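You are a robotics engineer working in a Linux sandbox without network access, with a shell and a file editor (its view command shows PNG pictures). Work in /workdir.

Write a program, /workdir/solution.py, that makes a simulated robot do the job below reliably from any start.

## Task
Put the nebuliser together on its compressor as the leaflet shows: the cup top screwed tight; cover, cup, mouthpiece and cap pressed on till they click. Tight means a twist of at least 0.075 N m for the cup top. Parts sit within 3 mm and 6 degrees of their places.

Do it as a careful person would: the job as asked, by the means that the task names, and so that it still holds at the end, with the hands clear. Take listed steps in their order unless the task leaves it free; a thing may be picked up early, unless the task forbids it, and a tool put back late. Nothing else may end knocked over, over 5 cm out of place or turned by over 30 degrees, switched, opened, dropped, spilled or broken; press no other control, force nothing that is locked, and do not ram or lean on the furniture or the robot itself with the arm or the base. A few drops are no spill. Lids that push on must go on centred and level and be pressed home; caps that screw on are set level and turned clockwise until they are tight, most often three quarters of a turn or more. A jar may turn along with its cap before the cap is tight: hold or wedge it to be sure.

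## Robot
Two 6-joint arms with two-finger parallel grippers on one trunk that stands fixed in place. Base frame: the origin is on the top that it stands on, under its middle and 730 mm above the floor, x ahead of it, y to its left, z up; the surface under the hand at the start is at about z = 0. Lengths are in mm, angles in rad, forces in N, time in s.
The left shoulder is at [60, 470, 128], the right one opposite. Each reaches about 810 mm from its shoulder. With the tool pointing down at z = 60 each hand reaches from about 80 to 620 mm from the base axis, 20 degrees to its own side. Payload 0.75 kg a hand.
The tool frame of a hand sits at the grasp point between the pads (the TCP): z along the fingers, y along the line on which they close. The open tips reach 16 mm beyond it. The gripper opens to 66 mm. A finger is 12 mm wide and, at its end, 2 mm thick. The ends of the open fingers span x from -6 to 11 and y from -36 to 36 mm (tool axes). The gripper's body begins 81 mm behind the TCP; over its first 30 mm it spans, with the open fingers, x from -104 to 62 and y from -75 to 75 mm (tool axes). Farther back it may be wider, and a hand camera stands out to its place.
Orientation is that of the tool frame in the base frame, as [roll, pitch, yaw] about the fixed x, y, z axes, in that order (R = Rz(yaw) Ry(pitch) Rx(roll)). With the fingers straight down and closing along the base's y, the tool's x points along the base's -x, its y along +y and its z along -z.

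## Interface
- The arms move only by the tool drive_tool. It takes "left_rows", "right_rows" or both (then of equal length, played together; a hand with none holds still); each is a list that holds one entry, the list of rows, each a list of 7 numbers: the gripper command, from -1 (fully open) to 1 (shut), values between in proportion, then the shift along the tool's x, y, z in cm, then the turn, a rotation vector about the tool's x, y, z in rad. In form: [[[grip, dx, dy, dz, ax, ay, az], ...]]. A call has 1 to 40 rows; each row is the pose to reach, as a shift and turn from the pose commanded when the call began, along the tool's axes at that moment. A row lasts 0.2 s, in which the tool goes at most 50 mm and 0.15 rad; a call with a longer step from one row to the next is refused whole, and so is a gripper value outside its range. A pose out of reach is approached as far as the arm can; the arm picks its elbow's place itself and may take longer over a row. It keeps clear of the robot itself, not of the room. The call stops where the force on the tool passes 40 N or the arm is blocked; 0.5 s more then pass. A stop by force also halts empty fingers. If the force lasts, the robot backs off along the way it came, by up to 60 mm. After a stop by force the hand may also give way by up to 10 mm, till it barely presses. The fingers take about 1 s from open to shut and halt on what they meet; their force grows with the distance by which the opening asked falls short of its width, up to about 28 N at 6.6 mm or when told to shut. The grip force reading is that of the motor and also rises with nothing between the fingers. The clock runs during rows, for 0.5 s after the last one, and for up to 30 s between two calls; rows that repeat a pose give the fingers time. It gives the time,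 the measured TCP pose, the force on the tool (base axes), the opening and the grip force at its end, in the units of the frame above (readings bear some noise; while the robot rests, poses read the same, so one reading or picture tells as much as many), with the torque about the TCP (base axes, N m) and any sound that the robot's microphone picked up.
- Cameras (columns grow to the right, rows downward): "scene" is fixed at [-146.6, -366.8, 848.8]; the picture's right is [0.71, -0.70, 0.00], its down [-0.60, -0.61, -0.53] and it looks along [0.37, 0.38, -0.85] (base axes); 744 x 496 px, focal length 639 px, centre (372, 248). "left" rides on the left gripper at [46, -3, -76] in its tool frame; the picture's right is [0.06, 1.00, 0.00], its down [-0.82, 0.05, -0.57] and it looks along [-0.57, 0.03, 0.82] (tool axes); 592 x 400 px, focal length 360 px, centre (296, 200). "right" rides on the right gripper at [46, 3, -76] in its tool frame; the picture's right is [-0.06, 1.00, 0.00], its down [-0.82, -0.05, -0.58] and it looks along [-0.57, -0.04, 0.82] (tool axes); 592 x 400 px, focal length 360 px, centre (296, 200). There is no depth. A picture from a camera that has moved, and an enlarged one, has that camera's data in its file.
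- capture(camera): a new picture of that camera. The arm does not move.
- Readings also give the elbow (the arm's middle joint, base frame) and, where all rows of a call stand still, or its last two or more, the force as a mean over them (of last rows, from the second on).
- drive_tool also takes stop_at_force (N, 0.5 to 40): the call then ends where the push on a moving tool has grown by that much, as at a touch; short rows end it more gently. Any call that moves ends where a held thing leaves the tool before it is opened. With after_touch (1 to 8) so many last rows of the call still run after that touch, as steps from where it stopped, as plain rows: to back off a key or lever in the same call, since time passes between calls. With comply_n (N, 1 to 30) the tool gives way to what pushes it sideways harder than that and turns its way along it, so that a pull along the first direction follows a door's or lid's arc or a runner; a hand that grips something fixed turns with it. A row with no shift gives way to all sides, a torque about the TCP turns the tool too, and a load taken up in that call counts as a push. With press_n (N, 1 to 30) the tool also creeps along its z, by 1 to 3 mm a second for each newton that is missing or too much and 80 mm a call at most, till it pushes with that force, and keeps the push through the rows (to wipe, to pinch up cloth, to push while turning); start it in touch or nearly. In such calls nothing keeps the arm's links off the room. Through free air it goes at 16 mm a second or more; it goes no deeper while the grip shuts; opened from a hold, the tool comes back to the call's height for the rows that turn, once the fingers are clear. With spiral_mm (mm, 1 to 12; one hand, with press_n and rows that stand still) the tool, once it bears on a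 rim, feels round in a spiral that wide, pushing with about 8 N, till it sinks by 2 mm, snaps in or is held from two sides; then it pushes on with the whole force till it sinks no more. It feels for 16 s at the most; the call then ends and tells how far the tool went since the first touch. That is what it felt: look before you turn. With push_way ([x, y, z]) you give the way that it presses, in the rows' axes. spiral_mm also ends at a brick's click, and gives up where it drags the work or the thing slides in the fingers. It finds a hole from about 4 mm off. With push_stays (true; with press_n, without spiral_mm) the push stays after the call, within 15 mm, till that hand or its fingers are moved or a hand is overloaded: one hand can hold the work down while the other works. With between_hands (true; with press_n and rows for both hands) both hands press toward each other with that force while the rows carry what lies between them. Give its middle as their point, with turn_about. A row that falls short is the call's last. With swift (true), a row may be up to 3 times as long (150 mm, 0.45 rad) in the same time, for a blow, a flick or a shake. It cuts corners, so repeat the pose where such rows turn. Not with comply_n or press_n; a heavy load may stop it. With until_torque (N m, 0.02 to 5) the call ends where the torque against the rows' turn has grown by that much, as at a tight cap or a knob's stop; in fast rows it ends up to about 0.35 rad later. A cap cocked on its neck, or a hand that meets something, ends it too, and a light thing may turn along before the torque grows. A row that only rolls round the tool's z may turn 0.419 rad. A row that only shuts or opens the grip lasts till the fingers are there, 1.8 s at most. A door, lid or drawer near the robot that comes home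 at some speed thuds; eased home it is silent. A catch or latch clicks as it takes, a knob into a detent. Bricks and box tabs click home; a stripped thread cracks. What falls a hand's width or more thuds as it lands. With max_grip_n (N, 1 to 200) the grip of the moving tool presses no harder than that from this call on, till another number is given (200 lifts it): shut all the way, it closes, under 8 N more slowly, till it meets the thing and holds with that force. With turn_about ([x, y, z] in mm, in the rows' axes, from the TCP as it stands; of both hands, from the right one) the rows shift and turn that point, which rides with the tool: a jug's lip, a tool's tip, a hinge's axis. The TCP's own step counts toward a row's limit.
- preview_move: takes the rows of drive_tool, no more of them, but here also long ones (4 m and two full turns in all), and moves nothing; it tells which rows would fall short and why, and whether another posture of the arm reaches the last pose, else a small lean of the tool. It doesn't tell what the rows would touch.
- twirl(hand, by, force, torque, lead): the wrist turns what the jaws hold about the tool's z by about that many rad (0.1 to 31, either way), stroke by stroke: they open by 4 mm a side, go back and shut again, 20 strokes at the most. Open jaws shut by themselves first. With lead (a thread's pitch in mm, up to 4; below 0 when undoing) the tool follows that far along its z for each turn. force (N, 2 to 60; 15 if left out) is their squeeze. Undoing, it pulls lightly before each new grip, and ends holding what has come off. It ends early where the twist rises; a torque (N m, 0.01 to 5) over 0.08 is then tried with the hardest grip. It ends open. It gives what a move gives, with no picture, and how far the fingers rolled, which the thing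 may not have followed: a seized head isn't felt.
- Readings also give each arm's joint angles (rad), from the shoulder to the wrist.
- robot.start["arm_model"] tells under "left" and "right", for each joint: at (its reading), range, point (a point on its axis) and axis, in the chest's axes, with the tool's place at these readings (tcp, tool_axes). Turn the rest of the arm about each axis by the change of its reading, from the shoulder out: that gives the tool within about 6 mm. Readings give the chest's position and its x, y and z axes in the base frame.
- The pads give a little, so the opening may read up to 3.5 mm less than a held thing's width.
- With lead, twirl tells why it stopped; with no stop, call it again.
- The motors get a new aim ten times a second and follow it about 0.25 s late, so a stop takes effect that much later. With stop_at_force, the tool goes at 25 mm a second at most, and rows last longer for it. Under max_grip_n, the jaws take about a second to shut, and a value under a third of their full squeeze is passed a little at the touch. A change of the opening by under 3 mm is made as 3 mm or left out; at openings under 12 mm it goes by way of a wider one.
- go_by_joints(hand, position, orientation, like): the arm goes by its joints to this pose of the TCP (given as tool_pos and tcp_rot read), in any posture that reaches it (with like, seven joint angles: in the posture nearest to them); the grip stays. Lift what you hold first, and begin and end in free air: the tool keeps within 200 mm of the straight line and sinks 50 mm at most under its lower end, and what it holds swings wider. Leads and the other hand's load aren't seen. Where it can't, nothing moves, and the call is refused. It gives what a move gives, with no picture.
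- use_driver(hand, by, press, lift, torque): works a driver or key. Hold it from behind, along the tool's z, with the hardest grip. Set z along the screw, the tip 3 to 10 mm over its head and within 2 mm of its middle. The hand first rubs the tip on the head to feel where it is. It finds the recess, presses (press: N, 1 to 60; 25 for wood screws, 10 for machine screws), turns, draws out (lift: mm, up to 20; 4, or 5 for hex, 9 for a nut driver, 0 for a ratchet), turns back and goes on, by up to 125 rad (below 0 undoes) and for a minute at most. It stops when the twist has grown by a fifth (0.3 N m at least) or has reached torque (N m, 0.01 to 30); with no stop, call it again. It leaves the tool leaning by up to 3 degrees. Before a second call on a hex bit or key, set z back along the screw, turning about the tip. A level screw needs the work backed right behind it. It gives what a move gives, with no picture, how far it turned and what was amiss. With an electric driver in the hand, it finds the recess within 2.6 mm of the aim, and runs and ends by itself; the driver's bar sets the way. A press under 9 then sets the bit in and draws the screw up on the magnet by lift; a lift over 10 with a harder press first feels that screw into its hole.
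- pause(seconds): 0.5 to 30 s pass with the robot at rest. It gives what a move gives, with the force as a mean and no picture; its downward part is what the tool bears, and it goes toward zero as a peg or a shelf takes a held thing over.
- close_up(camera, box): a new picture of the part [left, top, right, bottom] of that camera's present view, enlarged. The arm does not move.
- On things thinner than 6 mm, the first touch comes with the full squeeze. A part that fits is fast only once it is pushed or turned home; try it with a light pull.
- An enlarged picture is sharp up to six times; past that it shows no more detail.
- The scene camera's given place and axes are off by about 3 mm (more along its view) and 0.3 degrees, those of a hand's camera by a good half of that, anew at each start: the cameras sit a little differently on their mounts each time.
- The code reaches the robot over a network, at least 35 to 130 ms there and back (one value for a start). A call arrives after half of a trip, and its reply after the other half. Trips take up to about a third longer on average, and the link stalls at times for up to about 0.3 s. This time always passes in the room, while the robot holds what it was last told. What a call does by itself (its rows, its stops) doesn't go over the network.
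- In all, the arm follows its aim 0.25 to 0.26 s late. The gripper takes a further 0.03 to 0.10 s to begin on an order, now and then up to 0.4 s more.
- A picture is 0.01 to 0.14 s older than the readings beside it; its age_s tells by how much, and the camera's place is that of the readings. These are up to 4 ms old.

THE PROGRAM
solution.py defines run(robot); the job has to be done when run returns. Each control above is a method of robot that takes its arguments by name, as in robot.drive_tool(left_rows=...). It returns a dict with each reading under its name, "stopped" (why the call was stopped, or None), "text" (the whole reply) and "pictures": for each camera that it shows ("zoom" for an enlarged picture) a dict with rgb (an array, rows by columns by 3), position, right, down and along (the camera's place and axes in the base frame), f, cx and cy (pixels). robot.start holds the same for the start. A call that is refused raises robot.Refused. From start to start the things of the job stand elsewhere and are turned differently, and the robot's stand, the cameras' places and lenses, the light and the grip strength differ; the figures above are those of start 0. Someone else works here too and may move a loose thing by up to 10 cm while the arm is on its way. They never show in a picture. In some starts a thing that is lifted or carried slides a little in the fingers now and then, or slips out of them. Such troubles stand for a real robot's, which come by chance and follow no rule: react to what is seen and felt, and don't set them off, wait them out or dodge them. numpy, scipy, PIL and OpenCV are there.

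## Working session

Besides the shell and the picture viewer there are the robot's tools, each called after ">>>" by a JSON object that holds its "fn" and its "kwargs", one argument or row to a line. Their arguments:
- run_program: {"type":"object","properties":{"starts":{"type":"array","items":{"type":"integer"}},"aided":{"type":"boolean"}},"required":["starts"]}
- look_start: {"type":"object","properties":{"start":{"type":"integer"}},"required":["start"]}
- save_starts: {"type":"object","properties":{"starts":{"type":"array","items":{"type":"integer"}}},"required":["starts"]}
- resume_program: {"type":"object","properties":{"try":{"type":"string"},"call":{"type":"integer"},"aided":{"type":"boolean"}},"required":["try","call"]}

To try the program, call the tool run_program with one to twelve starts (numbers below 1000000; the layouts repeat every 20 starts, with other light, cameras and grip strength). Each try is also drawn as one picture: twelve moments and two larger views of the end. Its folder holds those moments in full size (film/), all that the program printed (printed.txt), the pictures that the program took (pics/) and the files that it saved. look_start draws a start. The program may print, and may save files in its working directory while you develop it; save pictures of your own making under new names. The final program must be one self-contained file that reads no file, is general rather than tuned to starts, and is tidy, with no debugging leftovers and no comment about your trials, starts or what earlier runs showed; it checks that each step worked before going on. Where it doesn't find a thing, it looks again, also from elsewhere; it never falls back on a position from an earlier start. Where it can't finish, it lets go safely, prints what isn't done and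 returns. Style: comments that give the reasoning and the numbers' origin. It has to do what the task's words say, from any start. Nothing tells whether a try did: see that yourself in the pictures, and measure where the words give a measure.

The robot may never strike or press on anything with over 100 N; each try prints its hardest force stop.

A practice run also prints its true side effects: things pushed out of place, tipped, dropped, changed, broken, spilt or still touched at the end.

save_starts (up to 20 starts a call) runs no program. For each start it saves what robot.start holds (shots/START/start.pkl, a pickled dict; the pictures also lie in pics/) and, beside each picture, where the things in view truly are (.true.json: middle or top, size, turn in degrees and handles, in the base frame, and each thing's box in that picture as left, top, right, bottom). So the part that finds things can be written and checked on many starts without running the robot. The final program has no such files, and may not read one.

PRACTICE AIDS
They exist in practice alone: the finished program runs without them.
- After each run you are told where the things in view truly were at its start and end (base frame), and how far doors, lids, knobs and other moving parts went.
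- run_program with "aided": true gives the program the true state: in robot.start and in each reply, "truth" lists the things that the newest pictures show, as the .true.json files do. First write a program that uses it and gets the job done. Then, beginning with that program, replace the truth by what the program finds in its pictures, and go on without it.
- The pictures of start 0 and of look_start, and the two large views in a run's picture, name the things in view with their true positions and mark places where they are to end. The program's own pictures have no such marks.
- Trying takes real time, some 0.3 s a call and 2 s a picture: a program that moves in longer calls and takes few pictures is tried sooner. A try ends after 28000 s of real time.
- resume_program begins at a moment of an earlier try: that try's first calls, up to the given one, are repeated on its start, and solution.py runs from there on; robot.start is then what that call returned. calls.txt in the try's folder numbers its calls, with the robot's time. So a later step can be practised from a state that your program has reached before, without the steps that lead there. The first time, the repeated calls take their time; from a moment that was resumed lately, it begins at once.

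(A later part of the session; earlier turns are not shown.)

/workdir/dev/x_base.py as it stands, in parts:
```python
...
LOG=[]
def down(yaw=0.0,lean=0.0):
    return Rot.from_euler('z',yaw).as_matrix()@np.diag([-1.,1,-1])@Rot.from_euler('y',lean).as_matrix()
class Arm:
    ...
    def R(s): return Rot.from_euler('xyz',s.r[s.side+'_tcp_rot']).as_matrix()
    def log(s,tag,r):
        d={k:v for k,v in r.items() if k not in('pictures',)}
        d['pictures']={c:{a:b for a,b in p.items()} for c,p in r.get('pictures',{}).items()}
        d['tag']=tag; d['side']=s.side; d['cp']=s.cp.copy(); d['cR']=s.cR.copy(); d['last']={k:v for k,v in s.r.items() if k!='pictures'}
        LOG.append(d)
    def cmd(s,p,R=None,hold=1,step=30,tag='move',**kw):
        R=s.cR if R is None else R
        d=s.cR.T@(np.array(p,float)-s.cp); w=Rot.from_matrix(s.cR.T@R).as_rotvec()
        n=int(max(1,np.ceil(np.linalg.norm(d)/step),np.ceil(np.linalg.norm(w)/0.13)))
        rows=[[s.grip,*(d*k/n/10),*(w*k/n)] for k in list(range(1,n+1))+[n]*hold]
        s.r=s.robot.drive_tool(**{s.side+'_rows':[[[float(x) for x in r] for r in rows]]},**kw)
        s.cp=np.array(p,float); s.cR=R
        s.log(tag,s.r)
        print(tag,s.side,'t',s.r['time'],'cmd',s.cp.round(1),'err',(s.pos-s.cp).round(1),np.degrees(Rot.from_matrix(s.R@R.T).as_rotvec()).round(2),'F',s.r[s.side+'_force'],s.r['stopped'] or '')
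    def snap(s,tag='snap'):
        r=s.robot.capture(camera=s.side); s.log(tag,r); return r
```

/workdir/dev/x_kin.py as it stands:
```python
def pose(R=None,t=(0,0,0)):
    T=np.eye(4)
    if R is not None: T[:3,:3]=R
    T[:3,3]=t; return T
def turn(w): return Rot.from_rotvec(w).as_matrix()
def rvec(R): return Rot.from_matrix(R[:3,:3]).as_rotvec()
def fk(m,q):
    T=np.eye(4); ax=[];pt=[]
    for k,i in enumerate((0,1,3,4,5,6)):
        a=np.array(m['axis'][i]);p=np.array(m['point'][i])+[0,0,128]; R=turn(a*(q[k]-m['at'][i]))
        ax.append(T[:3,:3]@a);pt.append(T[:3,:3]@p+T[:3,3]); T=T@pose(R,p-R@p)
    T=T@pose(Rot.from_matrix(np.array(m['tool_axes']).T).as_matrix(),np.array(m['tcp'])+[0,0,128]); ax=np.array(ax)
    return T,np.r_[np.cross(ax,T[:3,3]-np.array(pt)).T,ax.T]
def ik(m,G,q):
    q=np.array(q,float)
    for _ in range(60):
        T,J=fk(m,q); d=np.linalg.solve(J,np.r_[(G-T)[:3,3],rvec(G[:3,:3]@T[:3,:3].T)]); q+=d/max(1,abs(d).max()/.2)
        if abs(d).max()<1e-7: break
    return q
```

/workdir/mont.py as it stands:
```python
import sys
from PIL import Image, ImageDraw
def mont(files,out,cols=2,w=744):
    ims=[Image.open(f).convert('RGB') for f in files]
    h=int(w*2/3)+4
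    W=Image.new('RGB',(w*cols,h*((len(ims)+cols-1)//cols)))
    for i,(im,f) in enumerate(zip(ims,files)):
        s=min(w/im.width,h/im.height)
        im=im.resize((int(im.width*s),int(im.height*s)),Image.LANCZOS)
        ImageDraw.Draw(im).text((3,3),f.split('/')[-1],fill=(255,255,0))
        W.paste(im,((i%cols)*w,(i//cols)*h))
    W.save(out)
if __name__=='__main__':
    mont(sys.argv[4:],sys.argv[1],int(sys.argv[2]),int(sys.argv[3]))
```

>>> {"fn": "run_program", "kwargs": {
  "starts": [18]
}}

```text
start 18: the program ran to its end; ended at 163 s after 113 calls; force stops 0; side effects: none; picture: runs/007_start18/film.png
truly, at the start (base frame, mm): nebuliser compressor middle [313.0, -75.0, 49.0], turned -99.0 degrees; air filter middle [313.0, 175.0, 15.0], turned -95.0 degrees; baffle middle [420.0, 252.0, 29.0], turned -95.0 degrees; filter cover middle [324.0, 258.0, 18.0], turned -95.0 degrees; nebuliser cup middle [411.0, 173.0, 32.0], turned -95.0 degrees; cup top middle [371.0, -255.0, 27.0], turned -94.0 degrees; mouthpiece middle [325.0, -336.0, 29.0], turned -94.0 degrees; valve cap middle [268.0, -239.0, 12.0], turned -90.0 degrees; filter tray middle [368.0, 212.0, 7.0], turned -95.0 degrees; mouthpiece tray middle [320.0, -291.0, 7.0], turned -94.0 degrees; nebuliser leaflet middle [609.0, -12.0, 133.0], turned -87.0 degrees
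truly, at the end (base frame, mm): nebuliser compressor middle [313.0, -75.0, 49.0], turned -99.0 degrees; air filter middle [313.0, 175.0, 15.0], turned -95.0 degrees; baffle middle [420.0, 252.0, 29.0], turned -95.0 degrees; filter cover middle [324.0, 258.0, 18.0], turned -95.0 degrees; nebuliser cup middle [411.0, 173.0, 32.0], turned -95.0 degrees; cup top middle [371.0, -255.0, 27.0], turned -94.0 degrees; mouthpiece middle [325.0, -336.0, 29.0], turned -94.0 degrees; valve cap middle [268.0, -239.0, 12.0], turned -90.0 degrees; mouthpiece tray middle [320.0, -291.0, 7.0], turned -94.0 degrees; filter tray middle [368.0, 212.0, 7.0], turned -95.0 degrees; nebuliser leaflet middle [609.0, -12.0, 133.0], turned -87.0 degrees
0  sd 0.00
dither t
   -2.3 -2.3 -2.5 -2.6 -2.5 -2.3 -2.5 -2.5 -2.5 -2.5 -2.5 -2.5 -2.5 -2.5 -2.5 -2.5  sd 0.09
   -1.0 -0.7 0.0 -0.6 -0.6 0.1 -1.3 -1.1 -1.4 -0.7 -1.1 -0.5 -0.6 -1.0 -1.0 -0.7  sd 0.40
   -1.9 -2.0 -2.0 -2.0 -2.0 -2.0 -2.1 -2.1 -2.1 -1.9 -1.9 -1.9 -1.9 -2.0 -2.0 -2.0  sd 0.07
   -0.5 1.5 1.5 1.5 1.5 1.5 1.5 1.5 1.5 1.5 1.5 1.5 1.5 1.5 1.5 1.5  sd 0.47
   15.0 15.0 15.0 15.0 15.0 15.0 15.0 15.0 15.0 15.0 15.0 15.0 15.0 15.0 15.0 15.0  sd 0.00
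plain t
   -2.5 -2.5 -2.5 -2.5 -2.5 -2.5 -2.5 -2.2 -2.2 -2.2 -2.6 -2.6 -2.6 -2.5 -2.6 -2.5  sd 0.14
   -1.0 -1.3 -1.6 -1.9 -1.9 -2.2 -2.5 -1.7 -2.0 -2.3 -1.4 -1.7 -2.0 -1.1 -1.3 -1.2  sd 0.45
   -2.0 -2.0 -2.0 -2.0 -2.0 -2.0 -2.0 -1.9 -1.9 -1.9 -1.9 -1.9 -1.9 -2.0 -2.0 -2.0  sd 0.05
   1.5 1.5 1.5 1.5 1.5 1.5 1.5 1.5 1.5 1.5 1.5 1.5 1.5 1.5 1.5 1.5  sd 0.00
   15.0 15.0 15.0 15.0 15.0 15.0 15.0 15.0 15.0 15.0 15.0 15.0 15.0 15.0 15.0 15.0  sd 0.00
sweep r
   -5.8 -5.9 -5.1 -5.7 -5.5 -5.8 -5.1 -5.0 -5.4 -4.7 -5.2 -5.5 -5.5 -5.9 -5.3 -5.2  sd 0.34
   -0.9 -0.8 -0.7 -0.6 -0.6 -0.7 -0.7 -0.5 -0.6 -0.6 -0.6 -0.6 -0.6 -0.6 -0.5 -0.6  sd 0.10
   -4.5 -4.4 -4.2 -4.7 -4.4 -5.0 -4.5 -4.1 -4.9 -4.2 -3.8 -4.0 -3.7 -4.2 -4.2 -4.1  sd 0.35
   0.6 0.6 0.6 0.6 0.6 0.6 0.6 0.6 0.6 0.6 0.6 0.6 0.6 0.6 0.6 0.6  sd 0.01
   27.0 27.0 27.0 27.0 27.0 27.0 27.0 27.0 27.0 27.0 27.0 27.0 27.0 27.0 27.0 27.0  sd 0.00
dither r
   -2.2 -2.8 -2.0 -2.5 -2.3 -2.2 -2.1 -2.3 -2.6 -2.9 -2.7 -2.6 -2.0 -2.1 -2.4 -2.7  sd 0.28
   -0.6 -0.6 -0.6 -0.5 -0.6 -0.6 -0.4 -0.5 -0.5 -0.5 -0.6 -0.6 -0.6 -0.6 -0.6 -0.6  sd 0.07
   -8.8 -8.4 -6.0 -6.0 -5.6 -5.6 -5.2 -5.6 -5.6 -6.0 -5.7 -6.0 -5.1 -5.4 -4.9 -5.1  sd 1.06
   0.6 0.6 0.6 -0.4 -0.4 -0.4 -0.3 -0.3 -0.3 -0.4 -0.4 -0.4 -0.4 -0.4 -0.4 -0.4  sd 0.40
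   30.0 30.0 23.0 25.0 25.0 25.0 23.0 23.0 23.0 25.0 25.0 27.0 25.0 25.0 25.0 25.0  sd 2.08
updown r
   -0.9 -0.6 -1.1 -0.4 -0.5 -0.3 -0.5 -1.2 -1.8 -1.2 -1.2 -0.6 -1.5 -1.0 -0.7 -0.6  sd 0.40
   -0.6 -0.4 -0.4 -0.6 -0.4 -0.6 -0.6 -0.6 -0.4 -0.5 -0.4 -0.6 -0.6 -0.7 -0.5 -0.9  sd 0.14
   -7.6 -6.8 -6.8 -5.5 -4.7 -3.7 -3.2 -4.0 -5.4 -3.4 -1.8 0.0 -0.8 0.2 1.3 2.3  sd 2.94
   0.6 0.6 -0.4 0.6 0.6 0.6 0.6 -0.3 -0.3 -0.3 -0.3 0.4 0.4 -0.5 -0.5 -0.5  sd 0.48
   32.0 29.0 31.0 27.0 25.0 23.0 23.0 25.0 25.0 24.0 20.0 18.0 20.0 16.0 15.0 15.0  sd 5.18
still
   -0.8 -0.8 -0.8 -0.8 -0.8 -0.8  sd 0.00
   -1.0 -1.0 -1.0 -1.0 -1.0 -1.0  sd 0.00
   1.9 1.9 1.9 1.9 1.9 1.9  sd 0.00
   -0.5 -0.5 -0.5 -0.5 -0.5 -0.5  sd 0.00
   15.0 15.0 15.0 15.0 15.0 15.0  sd 0.00
```

```bash
cd /workdir; D=$(ls -d runs/* | tail -1); head -26 $D/printed.txt
```

```text
repeat t
   -2.2 -2.4 -2.4 -2.4 -2.4 -2.4 -2.4 -2.5  sd 0.06
   -1.3 -0.6 -0.9 -1.0 -1.1 -1.2 -0.9 -1.1  sd 0.21
   -1.3 -1.5 -1.8 -1.9 -1.9 -1.9 -1.9 -2.0  sd 0.23
   1.4 1.4 1.4 1.4 1.4 1.4 1.4 1.5  sd 0.00
   13.0 13.0 13.0 13.0 13.0 13.0 13.0 15.0  sd 0.66
sweep t
   -2.5 -2.5 -2.6 -2.5 -2.5 -2.5 -2.6 -2.5 -2.4 -2.3 -2.4 -2.6 -2.6 -2.7 -2.4 -2.4  sd 0.10
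   -1.5 -1.3 -1.5 -1.6 -0.7 -1.4 -1.5 -1.2 -1.1 -1.1 -1.5 -1.6 -1.7 -1.7 -1.8 -1.2  sd 0.27
   -2.0 -2.0 -2.0 -2.0 -1.8 -1.8 -1.8 -1.8 -2.0 -2.0 -2.0 -2.0 -2.0 -2.0 -2.0 -2.0  sd 0.09
   1.5 1.5 1.5 1.5 1.5 1.5 1.5 1.5 1.5 1.5 1.5 1.5 1.5 1.5 1.5 1.5  sd 0.00
   15.0 15.0 15.0 15.0 15.0 15.0 15.0 15.0 15.0 15.0 15.0 15.0 15.0 15.0 15.0 15.0  sd 0.00
dither t
   -2.3 -2.3 -2.5 -2.6 -2.5 -2.3 -2.5 -2.5 -2.5 -2.5 -2.5 -2.5 -2.5 -2.5 -2.5 -2.5  sd 0.09
   -1.0 -0.7 0.0 -0.6 -0.6 0.1 -1.3 -1.1 -1.4 -0.7 -1.1 -0.5 -0.6 -1.0 -1.0 -0.7  sd 0.40
   -1.9 -2.0 -2.0 -2.0 -2.0 -2.0 -2.1 -2.1 -2.1 -1.9 -1.9 -1.9 -1.9 -2.0 -2.0 -2.0  sd 0.07
   -0.5 1.5 1.5 1.5 1.5 1.5 1.5 1.5 1.5 1.5 1.5 1.5 1.5 1.5 1.5 1.5  sd 0.47
   15.0 15.0 15.0 15.0 15.0 15.0 15.0 15.0 15.0 15.0 15.0 15.0 15.0 15.0 15.0 15.0  sd 0.00
plain t
   -2.5 -2.5 -2.5 -2.5 -2.5 -2.5 -2.5 -2.2 -2.2 -2.2 -2.6 -2.6 -2.6 -2.5 -2.6 -2.5  sd 0.14
   -1.0 -1.3 -1.6 -1.9 -1.9 -2.2 -2.5 -1.7 -2.0 -2.3 -1.4 -1.7 -2.0 -1.1 -1.3 -1.2  sd 0.45
   -2.0 -2.0 -2.0 -2.0 -2.0 -2.0 -2.0 -1.9 -1.9 -1.9 -1.9 -1.9 -1.9 -2.0 -2.0 -2.0  sd 0.05
   1.5 1.5 1.5 1.5 1.5 1.5 1.5 1.5 1.5 1.5 1.5 1.5 1.5 1.5 1.5 1.5  sd 0.00
   15.0 15.0 15.0 15.0 15.0 15.0 15.0 15.0 15.0 15.0 15.0 15.0 15.0 15.0 15.0 15.0  sd 0.00
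sweep r
   -5.8 -5.9 -5.1 -5.7 -5.5 -5.8 -5.1 -5.0 -5.4 -4.7 -5.2 -5.5 -5.5 -5.9 -5.3 -5.2  sd 0.34
```

```bash
cd /workdir; cat > dev/fr4.py <<'EOF'
import sys,pickle,cv2
exec(open('dev/x_base.py').read()); exec(open('dev/x_kin.py').read())
np.set_printoptions(suppress=True,linewidth=250)
for f,tags,side in [('004_start8',('move','step'),'left'),('004_start8',('move','step'),'right'),('006_start18',('j300','d300','j520','d520'),'left'),('006_start7',('j300','d300'),'left'),('007_start18',tuple('abcdefg'),'left')]:
    L=pickle.load(open(f'runs/{f}/log.pkl','rb')); m=L[0]['arm_model'][side]
    A=[];b=[];LG=[];G=[];Q=[]
    for d in L:
        if d['tag'] not in tags or d['side']!=side: continue
        q=np.delete(d[side+'_joint angles'],2); q=ik(m,pose(Rot.from_euler('xyz',d[side+'_tcp_rot']).as_matrix(),d[side+'_tool_pos']),q)
        lag=ik(m,pose(d['cR'],d['cp']),q)-q; J=fk(m,q)[1]; J[:3]/=1000
        M=-np.linalg.inv(J.T)[:3]; g=J[2]
        A.append(np.c_[M*lag,-(M*g)[:,[1,2,4]],M[:,[0,1,2]]]); b.append(d[side+'_force']); LG.append(lag); G.append(g); Q.append(q)
    A=np.vstack(A); b=np.concatenate(b); x=np.linalg.lstsq(A,b,rcond=None)[0]
    print(f,side,x.round(1),'res',(A@x-b).reshape(-1,3).std(0).round(1),'of',b.reshape(-1,3).std(0).round(1))
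    LG=np.array(LG)[1:]*1000;G=np.array(G)[1:];dQ=np.diff(Q,axis=0)
    if f[:3]=='004' or f=='006_start18':
      for j in range(6):
        k=abs(dQ[:,j])>(.004 if f[:3]=='006' else .012); s=np.sign(dQ[k,j])
        X=np.c_[s,G[k,j]] if j in(1,2) else np.c_[s,G[k,j],1+0*s] if j==4 else np.c_[s,1+0*s]
        c=np.linalg.lstsq(X,LG[k,j],rcond=None)[0]; print('   j',j,k.sum(),c.round(1),(X@c-LG[k,j]).std().round(1),'g',G[k,j].min().round(2),G[k,j].max().round(2))
EOF
python3 dev/fr4.py | tr -s ' '
```

```text
004_start8 left [ 234.7 205.7 23.6 -291.1 -120.6 -208.4 11.2 37.5 62.6 0.2 -2.8 -10.8] res [2.5 9. 5.3] of [ 4.4 16.5 5.5]
 j 0 14 [ 0.7 -1.6] 1.9 g -0.0 -0.0
 j 1 14 [11.1 39.7] 11.1 g -0.53 -0.26
 j 2 25 [ 5.7 10.1] 11.7 g -0.31 -0.23
 j 3 10 [3. 2.2] 1.8 g -0.05 0.05
 j 4 16 [ 3.8 -1.5 -6.1] 7.6 g -0.02 0.06
 j 5 13 [2.4 0.2] 3.5 g -0.0 0.0
004_start8 right [-106.5 237.1 -0.5 10.6 43. 51.7 9.1 37.5 8.2 -0.2 -2.8 -11.1] res [1.4 3.2 2.4] of [ 6. 15.6 5.7]
 j 0 13 [ 1.3 -1.1] 1.8 g 0.0 0.0
 j 1 13 [10.4 26.9] 7.7 g -0.5 -0.26
 j 2 13 [ 8.3 -0.4] 7.9 g -0.31 -0.23
 j 3 11 [3.5 1.2] 3.3 g -0.05 0.07
 j 4 13 [ 2.3 72.7 -11.5] 5.7 g -0.02 0.06
 j 5 12 [3.3 2.4] 2.5 g -0.0 0.0
006_start18 left [ 13.1 173.8 146.3 -55.7 -134. 5.5 -38.7 -72.8 -98.5 -0. 13.7 21.8] res [2.1 3.2 1.5] of [5. 8.2 2.7]
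 j 0 2 [ 0.1 -2.3] 0.0 g -0.0 -0.0
 j 1 23 [ 7.7 15.9] 3.4 g -0.53 -0.29
 j 2 56 [4.4 9.1] 3.6 g -0.39 -0.26
 j 3 13 [-0.1 0.6] 1.5 g -0.0 0.0
 j 4 46 [ -0.4 -29.8 -14. ] 2.3 g -0.09 0.01
 j 5 5 [0.3 3.7] 1.1 g -0.0 0.0
006_start7 left [ 12.5 207.1 164.9 1743.1 -25.6 0.5 22.5 -93.9 -75.9 -0.1 -6.5 26.3] res [1.9 1.6 1.1] of [5.6 4.4 2.6]
007_start18 left [ -8.2 213.6 115. 9.6 -25.6 51.1 233.1 297.7 195.1 -0.4 -105.5 -97.3] res [1.3 2.7 1.2] of [2.6 6.1 2. ]
```

```bash
cd /workdir; sed -i "s/    A=\[\];b=\[\];LG=\[\];G=\[\];Q=\[\]/    A=[];b=[];LG=[];G=[];Q=[]; p0=np.array(L[0][side+'_tool_pos']); E=pose(Rot.from_euler('xyz',L[0][side+'_tcp_rot']).as_matrix(),p0)@np.linalg.inv(pose(down(),p0+[0,0,3]))/; s/lag=ik(m,pose(d/lag=ik(m,E@pose(d/" dev/fr4.py; python3 dev/fr4.py | tr -s ' '
```

```text
004_start8 left [ 231.7 206.3 32.5 560.5 -128.7 -220.5 18. 37.6 61.1 -0.7 -7.7 -11.5] res [2.7 8.9 5.2] of [ 4.4 16.5 5.5]
 j 0 14 [ 0.5 -1.8] 2.2 g -0.0 -0.0
 j 1 14 [ 9.9 28.9] 10.9 g -0.53 -0.26
 j 2 25 [ 4. -10.7] 11.0 g -0.31 -0.23
 j 3 10 [2.4 6.7] 1.9 g -0.05 0.05
 j 4 16 [ 2.9 -27.6 -1.9] 7.2 g -0.02 0.06
 j 5 13 [ 2.8 -2.7] 3.3 g -0.0 0.0
004_start8 right [-179.2 229.2 8.7 -245.7 20.5 128.5 15.1 33.3 -0.5 0.1 -6.7 -9.2] res [1.2 2.8 2.4] of [ 6. 15.6 5.7]
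 j 0 13 [ 1.2 -2.6] 2.0 g 0.0 0.0
 j 1 13 [11. 9.5] 8.4 g -0.5 -0.26
 j 2 13 [ 8.9 11.3] 7.1 g -0.31 -0.23
 j 3 11 [2.6 6.6] 3.0 g -0.05 0.07
 j 4 13 [ 2.7 76.4 0.3] 5.2 g -0.02 0.06
 j 5 12 [ 5. -1.2] 3.1 g -0.0 0.0
006_start18 left [ 32.4 182.2 143.7 -29.3 -135.1 -0.2 -25. -54.2 -74.6 -0. 6.6 15.3] res [2. 3. 1.5] of [5. 8.2 2.7]
 j 0 2 [ 0.2 -3.9] 0.0 g -0.0 -0.0
 j 1 23 [7.1 0.9] 4.1 g -0.53 -0.29
 j 2 56 [ 4.4 12. ] 2.4 g -0.39 -0.26
 j 3 13 [0.5 4.6] 6.6 g -0.0 0.0
 j 4 46 [-0.4 22.2 0.7] 2.4 g -0.09 0.01
 j 5 5 [ 1.4 -3.8] 1.9 g -0.0 0.0
006_start7 left [ 9.6 219.3 158.9 1704.9 -27.9 2. 23. -72.5 -42.9 0.1 -8.1 20.7] res [1.9 1.6 1. ] of [5.6 4.4 2.6]
007_start18 left [ 4.8 215.7 115.3 -20.3 -28.2 53.5 243.9 311.5 212.5 0.1 -111. -101.6] res [1.3 2.7 1.2] of [2.6 6.1 2. ]
```

```bash
cd /workdir; cat dev/x_base.py dev/x_kin.py | sed 's/^        print(tag/        if tag=="xmove": print(tag/' > solution.py; cat >> solution.py <<'EOF'
def run(robot):
    L=Arm(robot,'left'); R=Arm(robot,'right'); L.log('start',robot.start); m=robot.start['arm_model']['left']
    print(robot.preview_move(left_rows=[[[-1,0,0,0,0,0,0],[-1,0,-40,0,0,0,0]]]))
    for A,sg in((R,-1),(L,1)):
        A.cp=np.array([250,300*sg,250.]); A.cR=down()
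        A.r=robot.go_by_joints(hand=A.side,position=A.cp.tolist(),orientation=Rot.from_matrix(A.cR).as_euler('xyz').tolist())
        print(A.r['time'],A.r['stopped'],A.pos,A.r[A.side+'_tcp_rot'],[k for k in A.r if 'left' not in k and 'right' not in k])
    rng=np.random.default_rng(0)
    for r,z,lean in((300,150,-.3),(430,150,-.3),(520,150,-.3),(620,150,-.6)):
        az=np.radians(-65)
        L.cmd([60+r*np.cos(az),470+r*np.sin(az),z+20],down(az,lean))
        q0=ik(m,pose(L.cR,L.cp),np.delete(L.r['left_joint angles'],2))
        for k in range(20):
            T=fk(m,q0+rng.uniform(-1,1,6)*.04)[0]
            L.cmd(T[:3,3],T[:3,:3],hold=k%2,step=10,tag=f'j{r}')
    L.cmd([250,200,200],down(-1.571,0))
    p=robot.start['pictures']['scene']
    def zoom(X,h=50):
        d=np.array(X)-p['position']; u,v=p['cx']+p['f']*d@p['right']/(d@p['along']),p['cy']+p['f']*d@p['down']/(d@p['along'])
        R.log('zoom',robot.close_up(camera='scene',box=[int(u-1.5*h),int(v-h),int(u+1.5*h),int(v+h)]))
    X=np.array([300,-230,250.]); e=X-p['position']; e/=np.linalg.norm(e); h=np.cross([0,0,1],e); h/=np.linalg.norm(h); z=np.cross(h,e)
    R.cmd(X,np.array([np.cross(e,z),e,z]).T); zoom(X-20*z)
    R.cmd(X,np.array([-e,np.cross(z,-e),z]).T)
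    for g in(-1,-.3,.4,1):
        R.grip=g; R.cmd(X,hold=3); zoom(X-20*z); R.snap(); print(g,R.r['right_finger_gap'],R.r['right_finger_force'])
    pickle.dump(LOG,open('log.pkl','wb'))
EOF
cat > dev/fr5.py <<'EOF'
import sys,pickle,cv2,glob
exec(open('dev/x_base.py').read()); exec(open('dev/x_kin.py').read())
np.set_printoptions(suppress=True,linewidth=250)
for f in sorted(glob.glob('runs/008*')):
    side='left'
    L=pickle.load(open(f'{f}/log.pkl','rb')); m=L[0]['arm_model'][side]
    A=[];b=[];LG=[];G=[];Q=[];TG=[]
    for d in L:
        if d['tag'][0]!='j': continue
        q=np.delete(d[side+'_joint angles'],2); q=ik(m,pose(Rot.from_euler('xyz',d[side+'_tcp_rot']).as_matrix(),d[side+'_tool_pos']),q)
        lag=ik(m,pose(d['cR'],d['cp']),q)-q; J=fk(m,q)[1]; J[:3]/=1000
        M=-np.linalg.inv(J.T)[:3]; g=J[2]; TG.append(d['tag'])
        A.append(np.c_[M*lag,-(M*g)[:,[1,2,4]],M[:,[0,1,2]]]); b.append(d[side+'_force']); LG.append(lag); G.append(g); Q.append(q)
    A=np.vstack(A); b=np.concatenate(b); x=np.linalg.lstsq(A,b,rcond=None)[0]
    print(f,side,x.round(1),'res',(A@x-b).reshape(-1,3).std(0).round(1),'of',b.reshape(-1,3).std(0).round(1))
    LG=np.array(LG)[1:]*1000;G=np.array(G)[1:];dQ=np.diff(Q,axis=0);TG=np.array(TG)[1:]
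    for t in np.unique(TG):
      o=[]
      for j in range(6):
        o.append('/'.join('%.0f(%.1f)'%(LG[k,j].mean(),LG[k,j].std()) for k in[(TG==t)&(dQ[:,j]*s>.006) for s in(-1,1)]))
      print(t,*o,sep='  ')
EOF
```

```text
(no output)
```

>>> {"fn": "run_program", "kwargs": {
  "starts": [18,14]
}}

```text
start 18: the program ran to its end; ended at 133 s after 103 calls; force stops 0; side effects: none; picture: runs/008_start18/film.png
truly, at the start (base frame, mm): nebuliser compressor middle [313.0, -75.0, 49.0], turned -99.0 degrees; air filter middle [313.0, 175.0, 15.0], turned -95.0 degrees; baffle middle [420.0, 252.0, 29.0], turned -95.0 degrees; filter cover middle [324.0, 258.0, 18.0], turned -95.0 degrees; nebuliser cup middle [411.0, 173.0, 32.0], turned -95.0 degrees; cup top middle [371.0, -255.0, 27.0], turned -94.0 degrees; mouthpiece middle [325.0, -336.0, 29.0], turned -94.0 degrees; valve cap middle [268.0, -239.0, 12.0], turned -90.0 degrees; filter tray middle [368.0, 212.0, 7.0], turned -95.0 degrees; mouthpiece tray middle [320.0, -291.0, 7.0], turned -94.0 degrees; nebuliser leaflet middle [609.0, -12.0, 133.0], turned -87.0 degrees
truly, at the end (base frame, mm): nebuliser compressor middle [313.0, -75.0, 49.0], turned -99.0 degrees; air filter middle [313.0, 175.0, 15.0], turned -95.0 degrees; baffle middle [420.0, 252.0, 29.0], turned -95.0 degrees; filter cover middle [324.0, 258.0, 18.0], turned -95.0 degrees; nebuliser cup middle [411.0, 173.0, 32.0], turned -95.0 degrees; cup top middle [371.0, -255.0, 27.0], turned -94.0 degrees; mouthpiece middle [325.0, -336.0, 29.0], turned -94.0 degrees; valve cap middle [268.0, -239.0, 12.0], turned -90.0 degrees; filter tray middle [368.0, 212.0, 7.0], turned -95.0 degrees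; mouthpiece tray middle [320.0, -291.0, 7.0], turned -94.0 degrees; nebuliser leaflet middle [609.0, -12.0, 133.0], turned -87.0 degrees
{'stopped': None, 'text': 'left hand would fall short: row 2 (row 2: joint 5 at its end (1 is at the shoulder); short by 302.0 mm and 0.0 rad; no clear posture reaches the last pose from here)', 'left hand would fall short': 'row 2 (row 2: joint 5 at its end (1 is at the shoulder); short by 302.0 mm and 0.0 rad; no clear posture reaches the last pose from here)', 'pictures': {}}
1.8 None [ 250.5 -298.   246. ] [-3.128, -0.019, -3.138] ['stopped', 'text', 'time', 'chest position', 'chest axes', 'pictures']
3.4 None [250.8 298.6 246.1] [3.128, -0.014, -3.14] ['stopped', 'text', 'time', 'chest position', 'chest axes', 'pictures']
-1 65.9 0.0
-0.3 42.9 0.1
0.4 20.0 0.1
1 0.0 18.8

start 14: the program ran to its end; ended at 137 s after 103 calls; force stops 0; side effects: none; picture: runs/008_start14/film.png
truly, at the start (base frame, mm): nebuliser compressor middle [304.0, -12.0, 49.0], turned 114.0 degrees; air filter middle [238.0, 166.0, 15.0], turned -88.0 degrees; baffle middle [336.0, 255.0, 29.0], turned -88.0 degrees; filter cover middle [240.0, 250.0, 18.0], turned -88.0 degrees; nebuliser cup middle [336.0, 175.0, 32.0], turned -88.0 degrees; cup top middle [346.0, -227.0, 27.0], turned -87.0 degrees; mouthpiece middle [310.0, -313.0, 29.0], turned -87.0 degrees; valve cap middle [241.0, -223.0, 12.0], turned -83.0 degrees; filter tray middle [289.0, 209.0, 7.0], turned -88.0 degrees; mouthpiece tray middle [300.0, -269.0, 7.0], turned -87.0 degrees; nebuliser leaflet middle [542.0, 20.0, 133.0], turned -95.0 degrees
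truly, at the end (base frame, mm): nebuliser compressor middle [304.0, -12.0, 49.0], turned 114.0 degrees; air filter middle [238.0, 166.0, 15.0], turned -88.0 degrees; baffle middle [336.0, 255.0, 29.0], turned -88.0 degrees; filter cover middle [240.0, 250.0, 18.0], turned -88.0 degrees; nebuliser cup middle [336.0, 175.0, 32.0], turned -88.0 degrees; cup top middle [346.0, -227.0, 27.0], turned -87.0 degrees; mouthpiece middle [310.0, -313.0, 29.0], turned -87.0 degrees; valve cap middle [241.0, -223.0, 12.0], turned -83.0 degrees; filter tray middle [289.0, 209.0, 7.0], turned -88.0 degrees; mouthpiece tray middle [300.0, -269.0, 7.0], turned -87.0 degrees; nebuliser leaflet middle [542.0, 20.0, 133.0], turned -95.0 degrees
{'stopped': None, 'text': 'left hand would fall short: row 2 (row 2: the arm is stretched; short by 301.0 mm and 0.0 rad; no clear posture reaches the last pose from here)', 'left hand would fall short': 'row 2 (row 2: the arm is stretched; short by 301.0 mm and 0.0 rad; no clear posture reaches the last pose from here)', 'pictures': {}}
1.6 None [ 250.4 -298.6  246.4] [-3.131, -0.012, -3.14] ['stopped', 'text', 'time', 'chest position', 'chest axes', 'pictures']
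3.3 None [251.2 298.5 246.5] [3.129, -0.012, 3.136] ['stopped', 'text', 'time', 'chest position', 'chest axes', 'pictures']
-1 65.9 0.0
-0.3 42.8 0.1
0.4 20.2 0.0
1 0.0 25.6
```

```bash
cd /workdir; python3 dev/fr5.py; P=runs/008_start18/pics; python3 mont.py pics/m.png 3 500 $P/*zoom.png $(ls $P/*right.png | tail -4); python3 -c "
import cv2; im=cv2.imread('pics/m.png'); cv2.imwrite('pics/m.png',(255*(im/255.)**.6).astype('u1'))"
```

```text
runs/008_start14 left [  27.4  138.   114.    21.7 -118.1  -15.1    4.5  -14.2  -14.1    0.1   -0.9    5.1] res [1.9 4.2 2.2] of [3.8 8.1 3.9]
j300  -3(2.8)/-2(3.8)  -14(3.0)/-3(2.3)  -14(2.2)/-0(3.2)  -3(2.6)/5(3.6)  -5(2.2)/-0(2.0)  -3(5.1)/-1(4.9)
j430  -3(2.3)/3(2.8)  -26(2.5)/-6(2.8)  -12(5.5)/-0(4.5)  -1(3.9)/3(2.8)  -3(4.3)/1(3.6)  -3(4.2)/-0(4.9)
j520  -2(2.8)/3(1.9)  -33(3.7)/-8(1.2)  -12(6.5)/-3(3.8)  -4(3.1)/3(3.7)  -4(3.7)/2(4.4)  -2(3.7)/3(4.5)
j620  -2(1.3)/-0(1.7)  -39(2.5)/-8(2.0)  -12(5.2)/2(9.0)  -1(2.7)/4(3.7)  -9(5.7)/-2(5.5)  -3(4.3)/0(2.4)
runs/008_start18 left [  28.4  154.8  145.4    2.7 -126.8   -4.7    7.5    4.5    0.1    0.    -1.3   -0.4] res [1.7 3.6 2. ] of [3.7 8.  3.6]
j300  -2(1.9)/2(1.4)  -15(2.9)/-1(1.3)  -16(1.9)/-2(1.8)  -1(2.3)/3(2.1)  -5(1.9)/2(1.9)  -4(3.9)/2(2.1)
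j430  -2(1.5)/1(0.7)  -27(1.8)/-6(2.0)  -13(3.0)/-1(2.4)  -2(3.5)/3(2.2)  -3(4.3)/0(2.5)  -2(4.5)/3(4.4)
j520  -4(1.1)/0(2.3)  -32(2.2)/-7(2.6)  -13(5.6)/-2(4.7)  -2(2.9)/4(2.2)  -3(3.4)/-0(3.2)  -4(3.4)/3(2.0)
j620  -3(1.4)/0(1.4)  -39(3.6)/-9(2.4)  -13(5.3)/-1(2.2)  -1(3.4)/5(3.8)  -5(3.6)/2(5.9)  -5(3.9)/-0(3.9)
```

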